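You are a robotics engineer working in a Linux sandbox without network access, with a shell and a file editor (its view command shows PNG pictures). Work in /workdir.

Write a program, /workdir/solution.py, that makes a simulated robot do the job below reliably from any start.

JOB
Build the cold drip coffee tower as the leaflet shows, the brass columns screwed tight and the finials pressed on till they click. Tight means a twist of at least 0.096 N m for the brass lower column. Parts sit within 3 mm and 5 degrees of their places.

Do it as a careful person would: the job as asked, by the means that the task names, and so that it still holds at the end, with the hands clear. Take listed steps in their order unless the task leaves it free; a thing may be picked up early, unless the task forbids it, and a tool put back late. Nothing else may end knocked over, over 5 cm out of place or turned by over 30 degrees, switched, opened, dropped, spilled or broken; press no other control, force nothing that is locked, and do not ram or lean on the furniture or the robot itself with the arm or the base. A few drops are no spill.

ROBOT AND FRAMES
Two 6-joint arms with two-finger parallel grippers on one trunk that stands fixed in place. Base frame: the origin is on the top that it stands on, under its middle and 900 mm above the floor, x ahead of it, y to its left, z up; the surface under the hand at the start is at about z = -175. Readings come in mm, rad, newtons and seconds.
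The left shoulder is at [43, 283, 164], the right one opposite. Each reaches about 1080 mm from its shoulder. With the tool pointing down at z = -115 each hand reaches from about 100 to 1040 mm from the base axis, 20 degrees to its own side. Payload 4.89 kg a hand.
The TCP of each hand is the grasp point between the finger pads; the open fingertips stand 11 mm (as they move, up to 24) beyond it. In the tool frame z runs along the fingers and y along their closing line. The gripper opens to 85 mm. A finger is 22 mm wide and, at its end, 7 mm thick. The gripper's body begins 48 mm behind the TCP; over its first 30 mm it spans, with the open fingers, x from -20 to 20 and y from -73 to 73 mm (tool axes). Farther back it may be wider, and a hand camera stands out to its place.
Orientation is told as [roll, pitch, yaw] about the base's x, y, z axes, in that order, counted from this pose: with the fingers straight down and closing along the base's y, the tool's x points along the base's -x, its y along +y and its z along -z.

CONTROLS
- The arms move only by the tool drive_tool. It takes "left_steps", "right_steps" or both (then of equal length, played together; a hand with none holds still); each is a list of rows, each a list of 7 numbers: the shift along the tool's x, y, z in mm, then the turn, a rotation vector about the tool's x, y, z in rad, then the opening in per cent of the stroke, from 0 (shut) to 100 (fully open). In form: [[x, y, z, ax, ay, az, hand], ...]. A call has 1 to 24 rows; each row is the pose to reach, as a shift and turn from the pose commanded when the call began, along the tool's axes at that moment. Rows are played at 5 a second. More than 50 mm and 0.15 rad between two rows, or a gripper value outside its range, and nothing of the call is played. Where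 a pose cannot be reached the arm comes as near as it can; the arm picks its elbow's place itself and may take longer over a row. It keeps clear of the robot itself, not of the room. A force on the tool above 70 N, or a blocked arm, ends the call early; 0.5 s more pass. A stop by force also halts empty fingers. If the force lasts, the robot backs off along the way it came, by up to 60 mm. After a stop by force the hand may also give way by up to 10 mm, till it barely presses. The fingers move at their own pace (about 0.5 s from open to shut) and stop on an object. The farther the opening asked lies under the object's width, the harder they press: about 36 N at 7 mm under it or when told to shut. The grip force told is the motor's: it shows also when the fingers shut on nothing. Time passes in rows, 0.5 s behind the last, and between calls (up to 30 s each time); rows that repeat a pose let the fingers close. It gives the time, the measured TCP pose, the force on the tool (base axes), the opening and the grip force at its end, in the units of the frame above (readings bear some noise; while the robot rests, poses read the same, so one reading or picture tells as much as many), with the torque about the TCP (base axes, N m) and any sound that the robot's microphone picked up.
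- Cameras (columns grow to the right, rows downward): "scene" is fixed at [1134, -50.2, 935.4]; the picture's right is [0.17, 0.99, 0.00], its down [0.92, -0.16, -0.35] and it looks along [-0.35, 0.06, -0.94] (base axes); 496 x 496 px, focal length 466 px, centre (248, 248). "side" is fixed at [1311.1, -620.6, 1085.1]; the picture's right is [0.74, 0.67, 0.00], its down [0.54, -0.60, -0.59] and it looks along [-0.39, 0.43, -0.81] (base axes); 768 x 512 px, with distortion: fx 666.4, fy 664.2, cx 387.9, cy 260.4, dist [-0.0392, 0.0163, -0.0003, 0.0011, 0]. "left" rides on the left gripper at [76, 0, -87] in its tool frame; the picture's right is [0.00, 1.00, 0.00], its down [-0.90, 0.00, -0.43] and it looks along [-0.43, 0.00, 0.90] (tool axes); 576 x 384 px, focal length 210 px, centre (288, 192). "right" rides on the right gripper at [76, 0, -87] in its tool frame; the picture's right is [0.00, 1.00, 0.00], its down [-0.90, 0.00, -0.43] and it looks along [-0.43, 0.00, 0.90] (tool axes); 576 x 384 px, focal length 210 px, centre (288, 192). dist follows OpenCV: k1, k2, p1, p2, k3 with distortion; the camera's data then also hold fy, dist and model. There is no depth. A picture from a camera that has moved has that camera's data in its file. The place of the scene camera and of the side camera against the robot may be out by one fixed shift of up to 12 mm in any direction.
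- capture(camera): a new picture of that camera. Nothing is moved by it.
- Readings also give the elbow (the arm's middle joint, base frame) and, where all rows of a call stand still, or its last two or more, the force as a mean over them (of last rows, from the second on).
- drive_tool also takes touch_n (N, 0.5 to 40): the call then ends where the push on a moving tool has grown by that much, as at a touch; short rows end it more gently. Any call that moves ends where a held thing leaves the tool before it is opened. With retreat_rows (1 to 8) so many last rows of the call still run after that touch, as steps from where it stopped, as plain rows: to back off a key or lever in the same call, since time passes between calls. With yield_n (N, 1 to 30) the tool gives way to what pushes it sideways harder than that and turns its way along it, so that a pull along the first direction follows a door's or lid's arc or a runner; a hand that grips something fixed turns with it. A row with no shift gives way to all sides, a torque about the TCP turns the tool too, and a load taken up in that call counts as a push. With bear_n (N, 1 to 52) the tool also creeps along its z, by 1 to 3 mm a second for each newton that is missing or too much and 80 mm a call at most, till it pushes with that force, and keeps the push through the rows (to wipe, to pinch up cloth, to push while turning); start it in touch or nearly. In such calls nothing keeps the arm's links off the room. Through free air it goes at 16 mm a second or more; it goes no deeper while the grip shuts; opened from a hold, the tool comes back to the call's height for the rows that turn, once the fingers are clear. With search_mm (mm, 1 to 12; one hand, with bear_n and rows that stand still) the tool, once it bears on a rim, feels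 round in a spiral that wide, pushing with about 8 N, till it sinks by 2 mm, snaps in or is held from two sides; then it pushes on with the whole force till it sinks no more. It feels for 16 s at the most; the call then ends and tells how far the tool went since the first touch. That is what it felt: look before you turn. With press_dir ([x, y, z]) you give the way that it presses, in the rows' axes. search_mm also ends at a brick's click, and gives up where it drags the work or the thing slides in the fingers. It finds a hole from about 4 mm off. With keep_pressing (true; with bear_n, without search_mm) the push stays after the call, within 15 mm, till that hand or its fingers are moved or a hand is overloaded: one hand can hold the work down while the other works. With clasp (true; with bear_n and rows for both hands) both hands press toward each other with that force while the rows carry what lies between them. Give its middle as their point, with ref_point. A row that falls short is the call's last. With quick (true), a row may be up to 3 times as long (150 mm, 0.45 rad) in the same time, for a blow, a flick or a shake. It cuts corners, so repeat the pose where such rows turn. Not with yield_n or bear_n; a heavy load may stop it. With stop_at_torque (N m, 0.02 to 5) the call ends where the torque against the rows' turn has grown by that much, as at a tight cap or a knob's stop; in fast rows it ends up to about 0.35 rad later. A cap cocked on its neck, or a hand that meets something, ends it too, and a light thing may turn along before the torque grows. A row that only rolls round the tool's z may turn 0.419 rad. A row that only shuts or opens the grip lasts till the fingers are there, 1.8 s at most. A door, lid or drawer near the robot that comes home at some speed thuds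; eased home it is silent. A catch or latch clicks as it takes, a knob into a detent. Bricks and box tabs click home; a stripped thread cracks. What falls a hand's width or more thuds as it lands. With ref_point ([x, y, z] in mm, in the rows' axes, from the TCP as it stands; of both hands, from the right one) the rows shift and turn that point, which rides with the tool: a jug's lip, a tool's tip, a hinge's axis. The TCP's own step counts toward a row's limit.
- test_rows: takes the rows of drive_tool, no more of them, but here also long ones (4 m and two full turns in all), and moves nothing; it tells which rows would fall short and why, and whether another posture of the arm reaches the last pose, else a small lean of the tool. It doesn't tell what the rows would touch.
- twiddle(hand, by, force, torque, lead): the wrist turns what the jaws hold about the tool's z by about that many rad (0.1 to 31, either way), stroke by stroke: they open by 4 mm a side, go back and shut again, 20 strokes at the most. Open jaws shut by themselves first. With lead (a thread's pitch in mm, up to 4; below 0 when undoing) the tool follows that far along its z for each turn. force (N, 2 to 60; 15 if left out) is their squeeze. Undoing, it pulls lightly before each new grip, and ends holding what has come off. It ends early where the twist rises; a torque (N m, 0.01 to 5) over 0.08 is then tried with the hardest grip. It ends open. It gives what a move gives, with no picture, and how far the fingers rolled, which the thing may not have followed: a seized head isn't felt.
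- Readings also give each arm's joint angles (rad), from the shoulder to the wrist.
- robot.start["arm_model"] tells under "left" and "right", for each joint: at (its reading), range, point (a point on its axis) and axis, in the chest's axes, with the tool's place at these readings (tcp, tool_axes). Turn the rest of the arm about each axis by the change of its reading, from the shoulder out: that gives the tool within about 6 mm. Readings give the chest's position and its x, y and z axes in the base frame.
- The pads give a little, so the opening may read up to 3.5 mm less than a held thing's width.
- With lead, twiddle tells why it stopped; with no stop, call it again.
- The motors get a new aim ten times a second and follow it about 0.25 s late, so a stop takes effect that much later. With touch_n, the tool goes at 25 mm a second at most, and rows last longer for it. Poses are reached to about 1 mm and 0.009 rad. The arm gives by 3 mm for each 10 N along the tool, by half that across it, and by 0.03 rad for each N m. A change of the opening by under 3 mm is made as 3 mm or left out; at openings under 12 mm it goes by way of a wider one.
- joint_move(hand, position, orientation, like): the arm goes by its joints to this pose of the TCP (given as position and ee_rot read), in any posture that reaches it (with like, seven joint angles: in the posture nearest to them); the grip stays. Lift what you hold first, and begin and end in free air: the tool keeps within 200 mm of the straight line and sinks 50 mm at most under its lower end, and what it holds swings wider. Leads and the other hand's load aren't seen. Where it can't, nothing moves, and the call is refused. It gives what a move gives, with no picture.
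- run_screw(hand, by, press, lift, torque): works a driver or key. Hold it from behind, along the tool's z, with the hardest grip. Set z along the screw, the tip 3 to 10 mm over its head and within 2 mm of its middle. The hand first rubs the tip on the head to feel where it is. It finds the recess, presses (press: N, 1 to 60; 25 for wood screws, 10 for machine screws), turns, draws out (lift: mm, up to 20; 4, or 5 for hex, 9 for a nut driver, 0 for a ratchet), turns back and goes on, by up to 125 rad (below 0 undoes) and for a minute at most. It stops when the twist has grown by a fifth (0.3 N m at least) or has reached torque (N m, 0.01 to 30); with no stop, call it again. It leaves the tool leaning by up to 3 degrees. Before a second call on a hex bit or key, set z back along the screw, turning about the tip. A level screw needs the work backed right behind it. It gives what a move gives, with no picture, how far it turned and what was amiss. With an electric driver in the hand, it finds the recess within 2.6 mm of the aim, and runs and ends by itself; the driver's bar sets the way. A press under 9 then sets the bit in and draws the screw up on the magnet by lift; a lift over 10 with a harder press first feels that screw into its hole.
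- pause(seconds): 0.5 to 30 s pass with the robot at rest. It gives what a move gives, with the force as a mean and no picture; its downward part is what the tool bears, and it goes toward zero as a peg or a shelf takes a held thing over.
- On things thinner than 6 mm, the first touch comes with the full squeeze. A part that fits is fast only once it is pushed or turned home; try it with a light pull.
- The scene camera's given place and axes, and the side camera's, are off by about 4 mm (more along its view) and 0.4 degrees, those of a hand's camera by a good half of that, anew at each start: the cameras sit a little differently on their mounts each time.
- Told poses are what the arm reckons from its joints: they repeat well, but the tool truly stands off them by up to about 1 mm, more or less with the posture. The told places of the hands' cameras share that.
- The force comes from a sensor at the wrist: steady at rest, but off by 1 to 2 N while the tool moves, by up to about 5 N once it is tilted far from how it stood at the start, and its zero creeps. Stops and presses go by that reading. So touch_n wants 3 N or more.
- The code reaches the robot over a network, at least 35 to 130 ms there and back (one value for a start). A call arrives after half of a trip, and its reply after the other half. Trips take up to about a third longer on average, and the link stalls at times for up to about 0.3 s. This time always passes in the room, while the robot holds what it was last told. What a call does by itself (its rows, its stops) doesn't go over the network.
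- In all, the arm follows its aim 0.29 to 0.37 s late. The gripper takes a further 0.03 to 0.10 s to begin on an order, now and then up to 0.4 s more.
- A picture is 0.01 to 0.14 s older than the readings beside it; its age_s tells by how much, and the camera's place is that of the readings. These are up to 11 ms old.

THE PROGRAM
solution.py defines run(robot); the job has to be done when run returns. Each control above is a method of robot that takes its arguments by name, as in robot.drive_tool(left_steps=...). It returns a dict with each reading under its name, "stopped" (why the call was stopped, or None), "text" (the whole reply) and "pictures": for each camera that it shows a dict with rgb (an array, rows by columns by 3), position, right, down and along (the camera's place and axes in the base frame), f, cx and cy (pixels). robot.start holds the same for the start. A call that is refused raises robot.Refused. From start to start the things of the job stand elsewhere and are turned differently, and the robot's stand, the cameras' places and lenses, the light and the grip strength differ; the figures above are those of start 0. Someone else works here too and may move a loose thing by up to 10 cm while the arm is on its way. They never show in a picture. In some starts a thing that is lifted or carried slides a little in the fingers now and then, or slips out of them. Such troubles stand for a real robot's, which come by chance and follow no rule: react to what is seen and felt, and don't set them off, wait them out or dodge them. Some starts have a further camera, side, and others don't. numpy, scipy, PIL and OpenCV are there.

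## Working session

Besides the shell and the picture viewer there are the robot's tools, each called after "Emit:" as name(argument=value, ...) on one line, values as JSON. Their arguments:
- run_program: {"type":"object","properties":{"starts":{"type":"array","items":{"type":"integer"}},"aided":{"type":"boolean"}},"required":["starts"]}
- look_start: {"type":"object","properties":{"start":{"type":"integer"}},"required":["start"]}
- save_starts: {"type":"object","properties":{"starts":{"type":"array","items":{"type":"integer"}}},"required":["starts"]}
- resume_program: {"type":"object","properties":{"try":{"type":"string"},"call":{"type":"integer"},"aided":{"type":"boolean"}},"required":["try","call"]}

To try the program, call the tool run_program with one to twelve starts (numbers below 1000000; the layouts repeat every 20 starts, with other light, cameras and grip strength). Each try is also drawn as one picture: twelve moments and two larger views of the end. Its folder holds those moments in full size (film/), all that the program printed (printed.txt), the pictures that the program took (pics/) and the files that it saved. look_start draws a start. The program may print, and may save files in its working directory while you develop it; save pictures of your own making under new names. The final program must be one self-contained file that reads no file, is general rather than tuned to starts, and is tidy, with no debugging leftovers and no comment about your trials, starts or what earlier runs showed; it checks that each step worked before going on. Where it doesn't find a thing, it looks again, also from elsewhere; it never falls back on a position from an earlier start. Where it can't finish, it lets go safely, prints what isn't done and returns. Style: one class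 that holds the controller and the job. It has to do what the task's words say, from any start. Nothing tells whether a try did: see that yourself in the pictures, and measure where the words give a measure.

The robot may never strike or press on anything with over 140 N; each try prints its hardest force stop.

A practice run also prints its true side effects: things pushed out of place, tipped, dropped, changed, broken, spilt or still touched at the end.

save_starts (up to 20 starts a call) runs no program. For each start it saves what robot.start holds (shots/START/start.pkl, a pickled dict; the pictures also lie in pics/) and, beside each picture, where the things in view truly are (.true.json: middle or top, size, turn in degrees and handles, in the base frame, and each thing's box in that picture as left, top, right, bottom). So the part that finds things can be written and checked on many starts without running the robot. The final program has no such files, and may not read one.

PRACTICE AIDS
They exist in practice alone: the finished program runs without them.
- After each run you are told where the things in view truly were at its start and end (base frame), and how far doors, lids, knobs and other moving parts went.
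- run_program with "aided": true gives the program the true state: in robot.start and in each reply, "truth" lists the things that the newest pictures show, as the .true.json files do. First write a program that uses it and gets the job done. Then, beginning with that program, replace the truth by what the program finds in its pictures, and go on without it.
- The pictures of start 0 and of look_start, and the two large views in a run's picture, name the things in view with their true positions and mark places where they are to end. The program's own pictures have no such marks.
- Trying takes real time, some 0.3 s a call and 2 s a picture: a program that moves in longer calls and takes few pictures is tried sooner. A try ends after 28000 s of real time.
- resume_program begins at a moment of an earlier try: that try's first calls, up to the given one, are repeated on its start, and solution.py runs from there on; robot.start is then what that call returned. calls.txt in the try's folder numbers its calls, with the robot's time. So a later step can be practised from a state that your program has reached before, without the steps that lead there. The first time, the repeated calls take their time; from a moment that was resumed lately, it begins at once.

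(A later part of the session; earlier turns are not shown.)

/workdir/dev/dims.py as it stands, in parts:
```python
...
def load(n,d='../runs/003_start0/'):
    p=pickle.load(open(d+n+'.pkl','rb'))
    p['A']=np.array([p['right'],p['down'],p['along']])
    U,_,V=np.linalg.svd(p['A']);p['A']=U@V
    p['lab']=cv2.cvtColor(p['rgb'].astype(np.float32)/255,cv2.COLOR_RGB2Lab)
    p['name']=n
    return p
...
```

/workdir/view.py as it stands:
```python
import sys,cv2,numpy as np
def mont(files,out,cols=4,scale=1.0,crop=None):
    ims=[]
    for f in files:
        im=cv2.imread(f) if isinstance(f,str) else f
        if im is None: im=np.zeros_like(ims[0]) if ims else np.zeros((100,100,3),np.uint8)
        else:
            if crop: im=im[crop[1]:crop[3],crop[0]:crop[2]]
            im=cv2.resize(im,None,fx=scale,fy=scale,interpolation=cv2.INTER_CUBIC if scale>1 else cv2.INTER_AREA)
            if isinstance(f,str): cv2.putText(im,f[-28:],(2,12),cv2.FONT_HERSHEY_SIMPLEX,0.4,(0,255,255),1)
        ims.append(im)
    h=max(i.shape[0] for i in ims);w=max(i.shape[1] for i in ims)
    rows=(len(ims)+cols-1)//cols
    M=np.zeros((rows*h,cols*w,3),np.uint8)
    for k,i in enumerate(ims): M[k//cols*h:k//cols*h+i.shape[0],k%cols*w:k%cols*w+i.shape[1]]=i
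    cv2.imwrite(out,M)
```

```bash
cd /workdir; sed -n 5,12p runs/006_start0/printed.txt | cut -c1-400; python3 - <<'E'
import pickle
s,L=pickle.load(open('runs/006_start0/log.pkl','rb'))
for n,name,kw,r in L[25:36]:
    print(n,name,{k:(len(v),[round(x,1) for x in v[-1]]) if isinstance(v,list) else v for k,v in kw.items()},r.get('t'),r.get('right_position'),r.get('right_gripper_width'),r.get('stopped'))
print([r for n,name,kw,r in L if n==47][0]['text'][-400:])
from view import *
im={n:r['pictures'][kw['camera']]['rgb'][...,::-1].copy() for n,name,kw,r in L if name=='capture'}
print(list(im))
k=[n for n in im if n>28][:3]
mont([im[n] for n in k],'v/a.png',3,1)
E
```

```text
--- step 1 call 23 t 41.1 real 56 cpu 3
survey right [('brass column', [604.5, -424.7], 0.91), ('brass column', [604.9, -254.8], 0.89), ('black column', [674.5, -424.9], 0.9), ('funnel', [731.5, -371.0], 0.94), ('brass column', [604.6, -339.7], 0.84), ('black column', [674.7, -339.8], 0.82), ('finial', [640.7, -294.9], 0.85), ('spreader', [819.8, -340.2], 0.83), ('finial', [749.7, -250.0], 0.83), ('filter', [819.5, -425.2], 0.81), ('fin
pick brass column [ 604.7 -254.9 -170.2] 0.85 yaw 0.0 clear 23.9
  width 17.9
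      #31 drive_tool ['stopped in row 4 (right hand): the held thing left the tool; the commanded pose is now the measured one']
place brass column stopped in row 4 (right hand): the held thing left the tool; the commanded pose is now the measured one 0.0 yaw 0.0 clear inf
  held [-0.2 -1.  94.2] was [ 0.   0.  85.1] tilt [-0.  0.  0.] 0.26 0.3
  carrier base [ 669.6  -47.7 -174.2] [ 0.6 -0.4] 0.875 0.88
26 drive_tool {'right_steps': (5, [130.8, 55.2, 82.3, 0.0, 0.0, 0.0, 38.4])} 46.3 [605.3, -254.6, -3.6] 32.3 None
27 capture {'camera': 'right'} None None None None
28 drive_tool {'right_steps': (2, [0.1, -0.1, 20.1, 0.0, 0.0, 0.0, 38.4])} 47.6 [604.8, -254.6, -24.2] 32.3 None
29 drive_tool {'right_steps': (13, [0.0, 0.0, 61.0, 0.0, 0.0, 0.0, 38.4]), 'touch_n': 5} 51.0 [604.8, -254.5, -84.8] 32.3 None
30 drive_tool {'right_steps': (1, [0.0, 0.0, 0.0, 0.0, 0.0, 0.0, 0.0])} 52.1 [604.8, -254.6, -84.7] 17.9 None
31 drive_tool {'right_steps': (17, [-102.7, 253.6, -68.0, 0.0, 0.0, 0.0, 0.0])} 53.5 [604.2, -254.7, 18.5] 0.0 stopped in row 4 (right hand): the held thing left the tool; the commanded pose is now the measured one
32 capture {'camera': 'right'} None None None None
33 drive_tool {'right_steps': (11, [-103.1, 253.7, 62.4, -0.0, 0.0, -0.0, 0.0])} 56.6 [707.9, -0.3, -43.4] 0.0 None
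34 drive_tool {'right_steps': (11, [0.0, 0.0, 21.0, 0.0, 0.0, 0.0, 0.0]), 'touch_n': 4} 59.7 [708.1, -0.8, -64.8] 0.0 None
35 twiddle {'hand': 'right', 'by': 25, 'force': 20, 'torque': 0.16, 'lead': 1.15} 61.9 [708.1, -0.8, -64.8] 0.0 the jaws are shut, and hold nothing
36 drive_tool {'right_steps': (1, [0.0, 0.0, 0.0, 0.0, 0.0, 0.0, 32.5])} 63.1 [708.1, -0.8, -64.8] 28.1 None
269]
right_wrist_force: [0.6, -0.1, 0.4]
right_mean force: [0.35, 0.05, 0.26]
right_ft_torque: [0.0, 0.08, 0.03]
right_gripper_width: 27.7
right_gripper_force: 0.1
right_joint angles: [0.405, 0.778, 0.0, 1.642, 2.416, 1.569, 2.674]
right_elbow: [332.0, -296.0, 467.2]
chest position: [0.1, -0.0, 164.1]
chest axes: [[1.0, 0.0, 0.0], [0.0, 1.0, 0.0], [0.0, 0.0, 1.0]]
fingers rolled: 17.977
strokes: 7
[3, 5, 7, 9, 11, 14, 16, 18, 20, 22, 25, 27, 32, 39, 44, 52, 57, 66, 68, 73, 82, 87, 96, 101, 109, 114, 123, 128, 137, 142, 150, 155, 163, 168, 176, 181, 190, 195, 204, 209, 217, 222, 230, 235, 244, 249, 257, 262, 272, 277]
```

View /workdir/v/a.png

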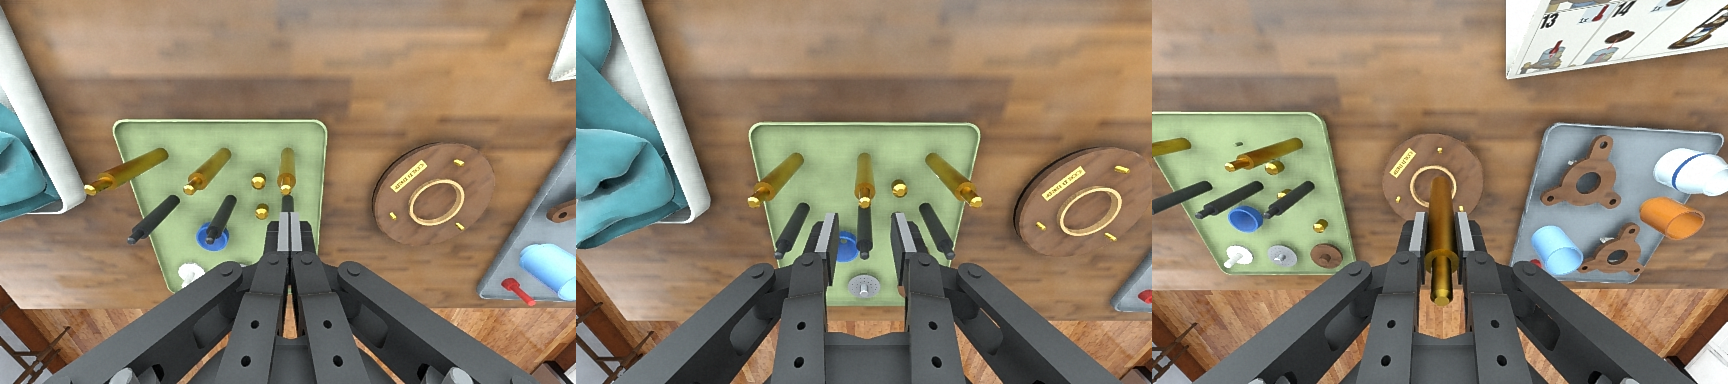

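View /workdir/runs/006_start0/film.png

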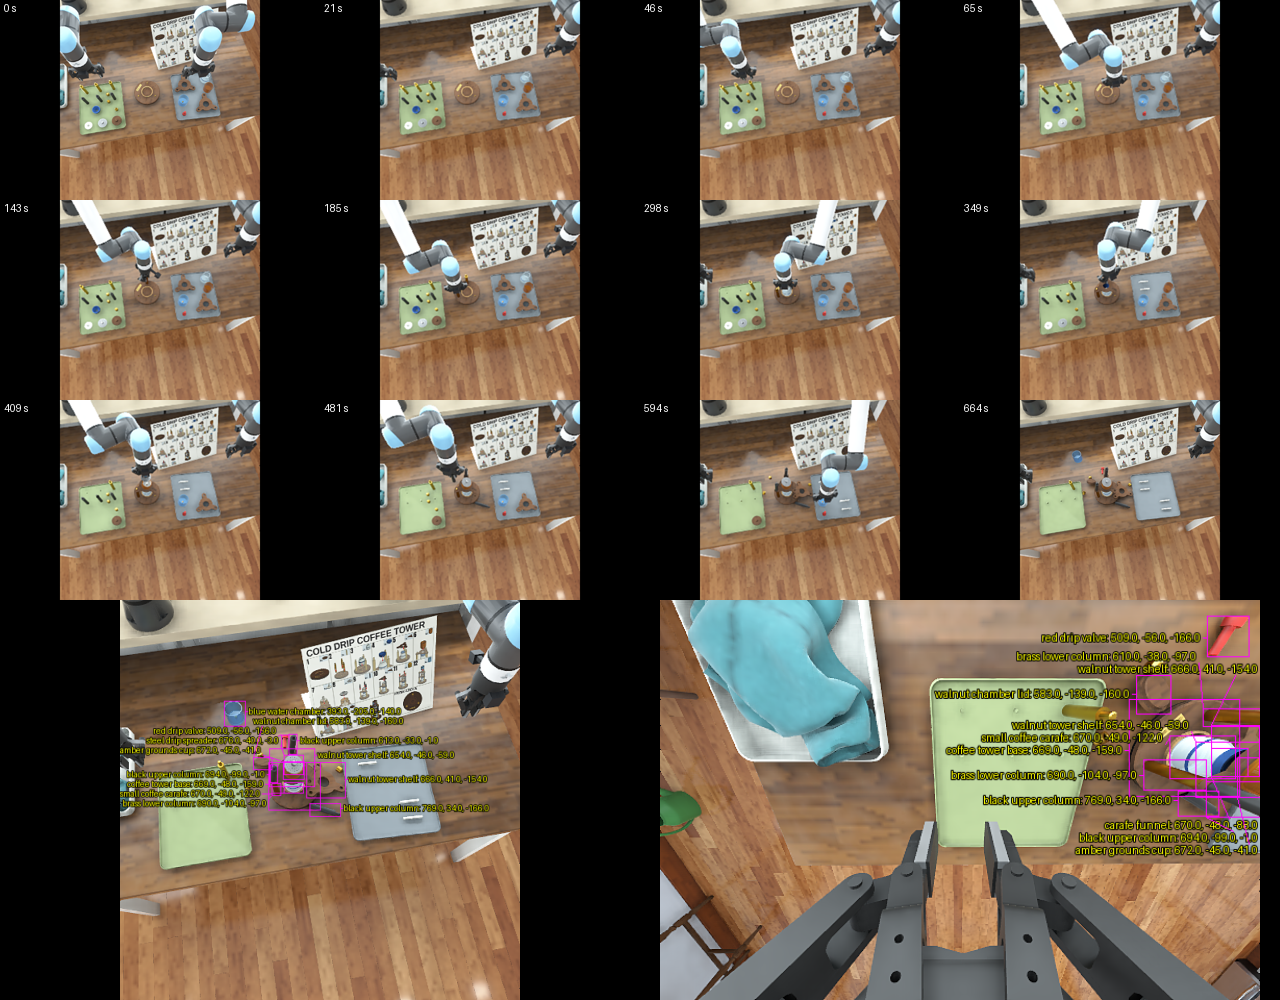

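```bash
cd /workdir; ls; ls dev runs; cat dev/mk.sh; cat dev/devfoot.py; cat dev/p1_shapes.py
```

```text
dev
ex1.py
ex2.py
ex3.py
ex4.py
geo.py
lib0.py
pics
rect.py
runs
shots
solution.py
start0
v
view.py
dev:
base.pkl
devfoot.py
dims.py
dims2.py
dims3.py
mk.sh
p1_shapes.py
p2_vision.py
p3_robot.py
t_detect.py

runs:
002_start0
003_start0
004_start0
005_start0
006_start0
#!/bin/bash
# mk.sh [final | dev | resume RUN CALL]
cd /workdir/dev
cat p1_shapes.py p2_vision.py p3_robot.py > ../solution.py
case "$1" in
 dev) printf '\n_N0 = 0\n_RESUME = None\n' >> ../solution.py; cat devfoot.py >> ../solution.py;;
 resume) printf "\n_N0 = $3\n_RESUME = '/workdir/runs/$2/state$3.pkl'\n" >> ../solution.py; cat devfoot.py >> ../solution.py;;
esac
python3 -c "import ast;ast.parse(open('../solution.py').read())"


# ================================================================ development harness
import pickle as _pk, os as _os, time as _tm, traceback as _tb
_final_run = run
class _Proxy:
    def __init__(s, r):
        s._r = r; s.start = r.start; s.Refused = r.Refused; s.n = _N0; s.log = []; s.truth = {}
    def __getattr__(s, name):
        f = getattr(s._r, name)
        def call(**kw):
            r = f(**kw); s.n += 1
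            s.log.append((s.n, name, kw, r))
            extra = [l for l in r['text'].split('\n') if not l.startswith(('left', 'right', 'chest', 't:')) and name != 'capture']
            if extra: print('      #%d' % s.n, name, [e[:110] for e in extra])
            if r.get('truth') and name == 'capture': s.truth = r['truth']
            return r
        return call
def run(robot):
    px = _Proxy(robot); b = TowerBuilder(px); t0 = _tm.time(); c0 = _tm.process_time()
    if _RESUME:
        st = _pk.load(open(_RESUME, 'rb'))
        for k, v in st.items():
            if k in ('loose', 'tower'):
                L = []
                for kind, p, R, ex in v:
                    t = thing(kind, p, R); vars(t).update(ex); L.append(t)
                v = L
            setattr(b, k, v)
    old = b.find
    def find(*a, **k):
        st = {k: v for k, v in vars(b).items() if k not in ('robot', 'find')}
        for k2 in ('loose', 'tower'):
            st[k2] = [(t.kind, t.p, t.R, {a: c for a, c in vars(t).items() if a not in ('kind', 'p', 'R', 'shape')}) for t in st[k2]]
        _pk.dump(st, open('state%d.pkl' % px.n, 'wb'))
        print('--- step', len(b.tower), 'call', px.n, 't', b.state['t'], 'real %.0f cpu %.0f' % (_tm.time() - t0, _tm.process_time() - c0))
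        return old(*a, **k)
    b.find = find
    try:
        b.build()
    except Exception:
        _tb.print_exc(file=__import__('sys').stdout)
    print('--- end call', px.n, 'real %.0f' % (_tm.time() - t0))
    _pk.dump((robot.start, px.log), open('log.pkl', 'wb'))
"""Builds the cold drip coffee tower, step by step as its leaflet shows.

Parts are found by fitting their known outlines to the hand cameras' pictures. Lengths are in
mm, angles in rad; a pose is a position p and a rotation matrix R in the robot's base frame.
"""
from types import SimpleNamespace as Record

import cv2
import numpy as np
from scipy.spatial.transform import Rotation

UP = np.array([0.0, 0.0, 1.0])
TOOL_DOWN = np.diag([-1.0, 1.0, -1.0])
TABLE_Z = -175.0
TRAY_FLOOR = 4.0
COLUMN_CIRCLE = 60.0
THIRD = 2 * np.pi / 3


# ---------------------------------------------------------------- geometry

def turn(rotvec):
    return Rotation.from_rotvec(rotvec).as_matrix()


def spin(angle):
    return turn(angle * UP)


def heading(R):
    return np.arctan2(R[1, 0], R[0, 0])


def wrap(angle, period=2 * np.pi):
    return (angle + period / 2) % period - period / 2


def radial(angle):
    return np.stack([np.cos(angle), np.sin(angle), np.zeros_like(angle)], axis=-1)


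def arc(centre, r, start=0.0, end=2 * np.pi):
    """Points and tangents of a level arc."""
    n = int(np.clip(r * (end - start) / 2.5, 10, 56))
    angles = start + (end - start) * (np.arange(n) + 0.5) / n
    return np.asarray(centre) + r * radial(angles), radial(angles + np.pi / 2)


def line(a, b):
    """Points and tangents of a straight edge."""
    a, b = np.asarray(a, float), np.asarray(b, float)
    length = np.linalg.norm(b - a)
    n = max(3, int(length / 3))
    return a + (b - a) * (np.arange(n)[:, None] + 0.5) / n, np.tile((b - a) / length, (n, 1))


def grid(*axes):
    return np.stack(np.meshgrid(*axes, indexing="ij"), axis=-1).reshape(-1, len(axes))


# ---------------------------------------------------------------- the parts

def lathe(section, rims=(), at=(0, 0, 0), sides=True):
    """A turned solid: its (radius, height) section and the corners of it that show as rims."""
    section = np.array(section, float)
    radius, top = section.max(axis=0)
    solid = np.zeros((int(4 * top) + 8, int(8 * radius) + 16), np.uint8)
    middle = solid.shape[1] // 2
    for side in (-1, 1):
        cv2.fillPoly(solid, [np.int32(np.round(section * [4 * side, 4] + [middle, 4]))], 1)
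    solid = cv2.erode(solid, np.ones((5, 5), np.uint8))[:, middle:]
    walls = [(a, b) for a, b in zip(section, section[1:]) if sides and b[1] > a[1] + 4]
    return Record(section=section, rims=section[list(rims)], walls=walls, solid=solid > 0,
                  at=np.array(at, float), radius=radius, top=top)


def shape(pieces, colour, core, curves=(), period=None, rest=TRAY_FLOOR):
    """colour: HSV bounds of the points in core; period: the turn after which it looks the same;
    rest: how high over the table its underside waits."""
    return Record(pieces=pieces, colour=colour, core=np.array(core, float), curves=list(curves),
                  period=period, rest=rest, height=max(s.at[2] + s.top for s in pieces),
                  radius=max(np.hypot(*s.at[:2]) + s.radius for s in pieces))


def ring(r, z, n=10):
    return r * radial(np.arange(n) * 2 * np.pi / n) + z * UP


def stack(*heights):
    return np.outer(heights, UP)


def column_places():
    return COLUMN_CIRCLE * radial(THIRD * np.arange(3))


def column(shoulder, top, colour):
    section = [(0, 0), (8.8, 0), (8.8, shoulder), (4.7, shoulder), (4.7, top - 2), (3, top), (0, top)]
    return shape([lathe(section, (1, 2, 4))], colour, stack(*np.linspace(5, top - 8, 14)))


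def base_shape():
    plate = lathe([(0, 0), (82, 0), (82, 18), (80, 20), (0, 20)], sides=False)
    collar = lathe([(30.3, 0), (36, 0), (36, 6), (32.3, 6)], (0, 1, 2, 3), (0, 0, 20))
    studs = [lathe([(0, 0), (3, 0), (3, 11), (2, 12), (0, 12)], (1, 2), at + 20 * UP)
             for at in column_places()]
    corners = [(-66.6, -25.1, 20.3), (-53.4, -25.1, 20.3), (-53.4, 25.1, 20.3), (-66.6, 25.1, 20.3)]
    label = [line(corners[i - 1], corners[i]) for i in range(4)]
    return shape([plate, collar] + studs, ((28, 55), (0.1, 0.6), (0.55, 1)), ring(34.2, 26, 16),
                 label, 2 * np.pi, 0.0)


def shelf_shape():
    pieces = [lathe([(18.7, 0), (41, 0), (41, 8), (18.7, 8)], (3,), sides=False)]
    curves = []
    for k, at in enumerate(column_places()):
        angle, out, side = k * THIRD, at / COLUMN_CIRCLE, 13.4 * radial(k * THIRD + np.pi / 2)
        pieces.append(lathe([(5.4, 0), (13.4, 0), (13.4, 8), (5.4, 8)], (3,), at, False))
        pieces.append(lathe([(0, 0), (10, 0), (10, 8), (0, 8)], (), 44 * out, False))
        curves += [arc(at + 8 * UP, 13.4, angle - 1.5, angle + 1.5),
                   arc(8 * UP, 41, angle + 0.37, angle + THIRD - 0.37)]
        curves += [line(40 * out + s * side + 8 * UP, at + s * side + 8 * UP) for s in (-1, 1)]
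    return shape(pieces, WALNUT, ring(30, 8, 12), curves, THIRD, TRAY_FLOOR + 12)


WALNUT = ((14, 34), (0.26, 0.62), (0.15, 0.85))
BRASS = ((33, 64), (0.42, 1), (0.2, 1))
SHAPES = {
    "base": base_shape(),
    "shelf": shelf_shape(),
    "brass column": column(95, 116, BRASS),
    "black column": column(80, 97, ((-180, 360), (0, 0.42), (0, 0.4))),
    "finial": shape(
        [lathe([(0, 0), (9.3, 0), (9.3, 15.7), (4.9, 20.3), (0, 20.3)], (1, 2, 3))],
        ((33, 64), (0.33, 1), (0.2, 1)), np.vstack([ring(6, 5, 5), ring(6, 14, 5)])),
    "carafe": shape(
        [lathe([(0, 0), (29.5, 0), (29.5, 37), (21, 55), (21, 65), (17.5, 65), (17.5, 55), (0, 55)],
               (1, 4, 5))],
        ((-180, 360), (0, 0.3), (0.42, 1)), np.vstack([ring(19, 65), ring(12, 50, 5)])),
    "funnel": shape(
        [lathe([(0, 0), (15, 0), (16, 8), (23.5, 8), (23.5, 20), (20.4, 20), (5, 3), (0, 3)],
               (3, 4, 5))],
        ((212, 232), (0.48, 1), (0.15, 1)), np.vstack([ring(19, 18), ring(11, 12, 5)])),
    "cup": shape(
        [lathe([(0, 0), (17, 0), (17, 10), (27, 10), (27, 59), (24, 59), (24, 13), (0, 13)],
               (3, 4, 5))],
        ((16, 38), (0.47, 1), (0.25, 1)), np.vstack([ring(16, 22), ring(16, 42)])),
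    "chamber": shape(
        [lathe([(0, 0), (17, 0), (17, 10), (29.5, 10), (29.5, 70), (26.5, 70), (26.5, 13), (0, 13)],
               (3, 4, 5))],
        ((198, 216), (0.26, 0.64), (0.3, 1)), np.vstack([ring(18, 22), ring(18, 50)])),
    "valve": shape(
        [lathe([(0, 0), (11, 0), (11, 11), (5.8, 11), (5.8, 42), (4.8, 43), (0, 43)], (1, 2, 4))],
        ((-15, 12), (0.4, 1), (0.2, 1)), np.vstack([ring(7, 7, 6), stack(16, 24, 32, 39)])),
    "filter": shape(
        [lathe([(0, 0), (21.5, 0), (23, 1.5), (23, 5), (6, 5), (6, 31), (5, 32), (0, 32)],
               (2, 3, 5))],
        ((-180, 360), (0, 0.13), (0.74, 1)), ring(16, 5, 12)),
    "spreader": shape(
        [lathe([(0, 0), (23, 0), (23, 6), (27, 6), (27, 9), (7, 9), (7, 22), (6, 23), (0, 23)],
               (3, 4, 5, 6))],
        ((-180, 360), (0, 0.17), (0.3, 1)), np.vstack([ring(23.5, 9), ring(15, 9)])),
    "lid": shape(
        [lathe([(0, 0), (25.5, 0), (25.5, 6), (29.5, 6), (29.5, 11), (9, 11), (9, 24), (7.5, 25.5),
                (0, 25.5)], (3, 4, 5, 6))],
        WALNUT, np.vstack([ring(24, 11), ring(13, 11, 5)])),
}


def thing(kind, p, R=None):
    return Record(kind=kind, shape=SHAPES[kind], p=np.array(p, float),
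                  R=np.eye(3) if R is None else R)


def moved(item, shift, R=None, about=None):
    """A copy of the thing, turned by R about a point (its own origin if none), then shifted."""
    R = np.eye(3) if R is None else R
    about = item.p if about is None else about
    return thing(item.kind, about + R @ (item.p - about) + shift, R @ item.R)


def behind(points, eye, piece):
    """Which of the points, given in the frame of the piece's part, it hides from the eye."""
    start = points - piece.at
    ray = eye - points
    ray /= np.linalg.norm(ray, axis=1)[:, None]
    closest = (piece.top / 2 * UP - start)[:, None] @ ray[:, :, None]
    reach = np.hypot(piece.radius, piece.top / 2)
    near, far = np.maximum(closest[:, 0] - reach, 0.7), np.maximum(closest[:, 0] + reach, 0.7)
    path = start[:, None] + (near + (far - near) * np.linspace(0, 1, 40))[..., None] * ray[:, None]
    rows = np.clip(np.round(4 * path[..., 2]).astype(int) + 4, 0, piece.solid.shape[0] - 1)
    cols = np.minimum(np.round(4 * np.hypot(path[..., 0], path[..., 1])).astype(int),
                      piece.solid.shape[1] - 1)
    return piece.solid[rows, cols].any(axis=1)


def unhidden(points, eye, items):
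    seen = np.ones(len(points), bool)
    for item in items:
        local, local_eye = (points - item.p) @ item.R, (eye - item.p) @ item.R
        for piece in item.shape.pieces:
            seen &= ~behind(local, local_eye, piece)
    return seen


def outline(item, eye, others=()):
    """Points and tangents of the thing's edges that can be seen from the eye."""
    curves = list(item.shape.curves)
    for piece in item.shape.pieces:
        curves += [arc(piece.at + z * UP, r) for r, z in piece.rims]
        x, y, z = (eye - item.p) @ item.R - piece.at
        for (r0, z0), (r1, z1) in piece.walls:
            cos = (r0 + (z - z0) * (r1 - r0) / (z1 - z0)) / max(np.hypot(x, y), 1e-6)
            for side in (-1, 1) if abs(cos) < 1 else ():
                out = radial(np.arctan2(y, x) + side * np.arccos(cos))
                curves.append(line(piece.at + r0 * out + z0 * UP, piece.at + r1 * out + z1 * UP))
    points = np.vstack([c[0] for c in curves]) @ item.R.T + item.p
    tangents = np.vstack([c[1] for c in curves]) @ item.R.T
    seen = unhidden(points, eye, [item, *others])
    return points[seen], tangents[seen]


def finger_reach(opening):
    """How far the fingertips stand beyond the TCP at this opening."""
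    return 24.2 - 57.15 + np.sqrt(57.15 ** 2 - (opening / 2 - 6) ** 2)


def finger_boxes(opening):
    """Boxes (low corner, high corner) in the tool's frame that hold the fingers and the palm."""
    tip, half = finger_reach(opening), opening / 2
    boxes = [((-20, -73, -100), (20, 73, -48))]
    for low, high in (((-11.5, half, tip - 40), (11.5, half + 7, tip)),
                      ((-7.5, half, tip - 40), (7.5, half + 14, tip - 5)),
                      ((-19.5, min(half, 8), -60), (19.5, half + 14, tip - 38)),
                      ((-14, half, -60), (14, half + 40, tip - 43))):
        boxes += [(low, high), ((low[0], -high[1], low[2]), (high[0], -low[1], high[2]))]
    return np.array(boxes, float)
```

```bash
cd /workdir; cat dev/p2_vision.py
```

```text
# ---------------------------------------------------------------- pictures

def make_view(picture, mount=np.zeros(6)):
    """Prepares a picture for fitting; mount is the shift and turn of the camera in its own axes."""
    rgb = picture["rgb"].astype(np.float32) / 255
    left, _, right = np.linalg.svd(np.array([picture[k] for k in ("right", "down", "along")]))
    lab = cv2.cvtColor(rgb, cv2.COLOR_RGB2Lab)
    soft = cv2.GaussianBlur(lab, (0, 0), 0.7)
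    du, dv = (cv2.Sobel(soft, cv2.CV_32F, i, 1 - i, scale=1 / 8) for i in (1, 0))
    uu, vv, uv = (du * du).sum(axis=2), (dv * dv).sum(axis=2), (du * dv).sum(axis=2)
    hsv = cv2.cvtColor(cv2.GaussianBlur(rgb, (0, 0), 0.6), cv2.COLOR_RGB2HSV)
    hsv[..., 0] -= 360 * (hsv[..., 0] > 330)
    free = np.zeros(rgb.shape[:2], np.uint8)
    free[3:-3, 3:-3] = 1
    view = Record(told_eye=np.array(picture["position"], float), told_axes=left @ right,
                  f=picture["f"], centre=np.array([picture["cx"], picture["cy"]]) - 0.5,
                  lab=lab, hsv=hsv, free=free,
                  grain=np.dstack([uu - vv, 2 * uv]) / (uu + vv + 3.0)[..., None])
    return remounted(view, mount)


def remounted(view, mount):
    return Record(**{**vars(view), "eye": view.told_eye + mount[:3] @ view.told_axes,
                     "axes": turn(mount[3:]) @ view.told_axes})


def project(view, points):
    seen = (points - view.eye) @ view.axes.T
    return view.centre + view.f * seen[..., :2] / np.maximum(seen[..., 2:], 5.0)


def normals(view, points, tangents):
    step = project(view, points + 0.1 * tangents) - project(view, points)
    step /= np.linalg.norm(step, axis=-1, keepdims=True) + 1e-9
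    return step[..., ::-1] * [1, -1]


def pixels(image, uv):
    cols = np.clip(np.rint(uv[..., 0]), 0, image.shape[1] - 1).astype(int)
    rows = np.clip(np.rint(uv[..., 1]), 0, image.shape[0] - 1).astype(int)
    return image[rows, cols]


def cover(view, points):
    """Takes what lies behind the convex hull of the points out of the view."""
    hull = cv2.convexHull(np.int32(np.clip(project(view, points), -4000, 4000)))
    cv2.fillConvexPoly(view.free, hull, 0)
    cv2.polylines(view.free, [hull], True, 0, 3)


def coloured(view, kind):
    low, high = np.array(SHAPES[kind].colour, np.float32).T
    return ((view.hsv >= low) & (view.hsv <= high)).all(axis=2)


def edge_scores(view, points, tangents, shifts):
    """For each shift of an outline, how well the picture's edges run along it (up to 1)."""
    n = normals(view, points + shifts.mean(axis=0), tangents)
    wanted = np.column_stack([n[:, 0] ** 2 - n[:, 1] ** 2, 2 * n[:, 0] * n[:, 1]])
    uv = project(view, points + shifts[:, None])
    free = pixels(view.free, uv)
    agreement = (pixels(view.grain, uv) * wanted).sum(axis=2)
    return (agreement * free).sum(axis=1) / np.maximum(free.sum(axis=1), 0.5 * len(points) + 1)


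def nearest_edges(view, uv, n, reach):
    """Where an edge crosses the normal of each outline pixel, and which of them have one."""
    steps = np.arange(-reach - 0.75, reach + 0.76, 0.25)
    profile = 0
    for aside in (-1, 0, 1):
        at = uv[:, None] + steps[:, None] * n[:, None] + aside * (n[:, None, ::-1] * [1, -1])
        profile = profile + cv2.remap(view.lab, at.astype(np.float32), None, cv2.INTER_CUBIC) / 3
    slope, steps = np.linalg.norm(profile[:, 4:] - profile[:, :-4], axis=2), steps[3:-3]
    before, here, after = slope[:, :-2], slope[:, 1:-1], slope[:, 2:]
    merit = here * (here >= before) * (here > after) * np.exp(-0.5 * (steps / reach) ** 2)
    best = np.arange(len(uv)), merit.argmax(axis=1)
    bend = np.minimum(before[best] - 2 * here[best] + after[best], -1e-6)
    offset = steps[best[1]] + np.clip(0.125 * (before[best] - after[best]) / bend, -0.25, 0.25)
    return uv + offset[:, None] * n, merit[best] > 2.0


def solve(scene, spread, others=(), reaches=(3, 2, 1.5, 1.5)):
    """Fits outlines to edges. scene(x) lists (view, thing) pairs for the unknowns x, which are
    expected within spread of zero. Returns x and the share of the outline that met an edge."""
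    spread = np.asarray(spread, float)
    x, share = np.zeros(len(spread)), 0.0
    for reach in reaches:
        matches, total = [], 0
        for view, item in scene(x):
            points, tangents = outline(item, view.eye, others)
            seen = pixels(view.free, project(view, points)) > 0
            if seen.sum() < 12:
                return x, 0.0
            points, n = points[seen], normals(view, points[seen], tangents[seen])
            edges, found = nearest_edges(view, project(view, points), n, reach)
            matches.append(((points[found] - item.p) @ item.R, edges[found], n[found]))
            total += len(points)

        def misses(x):
            return np.concatenate([((project(view, local @ item.R.T + item.p) - edges) * n).sum(axis=1)
                                   for (view, item), (local, edges, n) in zip(scene(x), matches)])

        miss = misses(x)
        slopes = np.column_stack([misses(x + step) - miss for step in np.diag(spread / 100)]) * 100
        change = np.zeros(len(x))
        for _ in range(6):
            weight = 2.0 / (1 + ((miss + slopes @ change) / (0.25 * reach)) ** 2)
            change = -np.linalg.solve((slopes.T * weight) @ slopes + np.eye(len(x)),
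                                      (slopes.T * weight) @ miss + x / spread)
        x = x + change * spread
        share = (np.abs(miss + slopes @ change) < 0.7).sum() / total
    return x, share


def settle(view, item, freedoms, others=()):
    """Fits a thing's pose. freedoms: rows of (shift, rotation vector), each as long as expected."""
    freedoms = np.array(freedoms, float)

    def posed(x):
        return moved(item, x @ freedoms[:, :3], turn(x @ freedoms[:, 3:]))

    x, share = solve(lambda x: [(view, posed(x))], np.ones(len(freedoms)), others)
    return posed(x), share


def level_freedoms(item):
    rows = [(3, 0, 0, 0, 0, 0), (0, 3, 0, 0, 0, 0)]
    return rows + [(0, 0, 0, 0, 0, 0.05)] if item.shape.period else rows


def best_shift(view, item, shifts, angles=(0.0,), others=()):
    """The thing at that shift and turn where its outline meets most edges, and its score."""
    best, best_score = item, -1.0
    for angle in angles:
        turned = moved(item, 0, spin(angle))
        points, tangents = outline(turned, view.eye, others)
        if len(points):
            scores = edge_scores(view, points, tangents, shifts)
            if scores.max() > best_score:
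                best, best_score = moved(turned, shifts[scores.argmax()]), scores.max()
    return best, best_score


def level_shifts(reach, step):
    span = np.arange(-reach, reach + step / 2, step)
    return grid(span, span, [0.0])


def colour_share(view, item, shifts, mask):
    uv = project(view, item.shape.core @ item.R.T + item.p + shifts[:, None])
    free = pixels(view.free, uv)
    return (pixels(mask, uv) * free).sum(axis=1) / np.maximum(free.sum(axis=1), 0.6 * uv.shape[1])


def rated(view, item, others=()):
    """The thing fitted where it stands, with the trust that the picture gives it (0 to 1)."""
    item, share = settle(view, item, level_freedoms(item), others)
    still = np.zeros((1, 3))
    colour = colour_share(view, item, still, coloured(view, item.kind))[0]
    score = best_shift(view, item, still, others=others)[1]
    item.trust = min(1.0, colour / 0.7) * np.sqrt(share * max(score, 0.0))
    return item


def track(view, item, reach=8.0, others=()):
    """Finds a standing thing again near its last place."""
    angles = np.arange(-2, 3) * 0.04 if item.shape.period else (0.0,)
    return rated(view, best_shift(view, item, level_shifts(reach, 1.0), angles, others)[0], others)


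def detect(view, kind, table_z, centre, reach, most=4):
    """The likeliest places of standing things of a kind within reach of the centre, best first."""
    form, mask = SHAPES[kind], coloured(view, kind)
    tile, candidates = grid(np.arange(-24, 24, 2.0), np.arange(-24, 24, 2.0), [0.0]), []
    span = 48.0 * np.arange(-np.ceil(reach / 48), np.ceil(reach / 48) + 1)
    for middle in grid(centre[0] + span, centre[1] + span, [table_z + form.rest]):
        item = thing(kind, middle)
        colour = colour_share(view, item, tile, mask)
        shifts, colour = tile[colour > 0.55], colour[colour > 0.55]
        if len(shifts):
            points, tangents = outline(item, view.eye)
            if form.period:
                round_part = np.linalg.norm((points - item.p)[:, :2], axis=1) < 41.5
                points, tangents = points[round_part], tangents[round_part]
            scores = edge_scores(view, points, tangents, shifts) * np.minimum(1, colour / 0.8)
            candidates += [(s, item.p + d) for s, d in zip(scores, shifts) if s > 0.2]
    found, tried = [], []
    for _, place in sorted(candidates, key=lambda c: -c[0]):
        if len(tried) < most and all(np.linalg.norm(place - q) > form.radius + 4 for q in tried):
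            tried.append(place)
            angles = np.arange(0, form.period, 0.04) if form.period else (0.0,)
            found.append(rated(view, best_shift(view, thing(kind, place), level_shifts(2, 1.0), angles)[0]))
    return sorted(found, key=lambda item: -item.trust)
```

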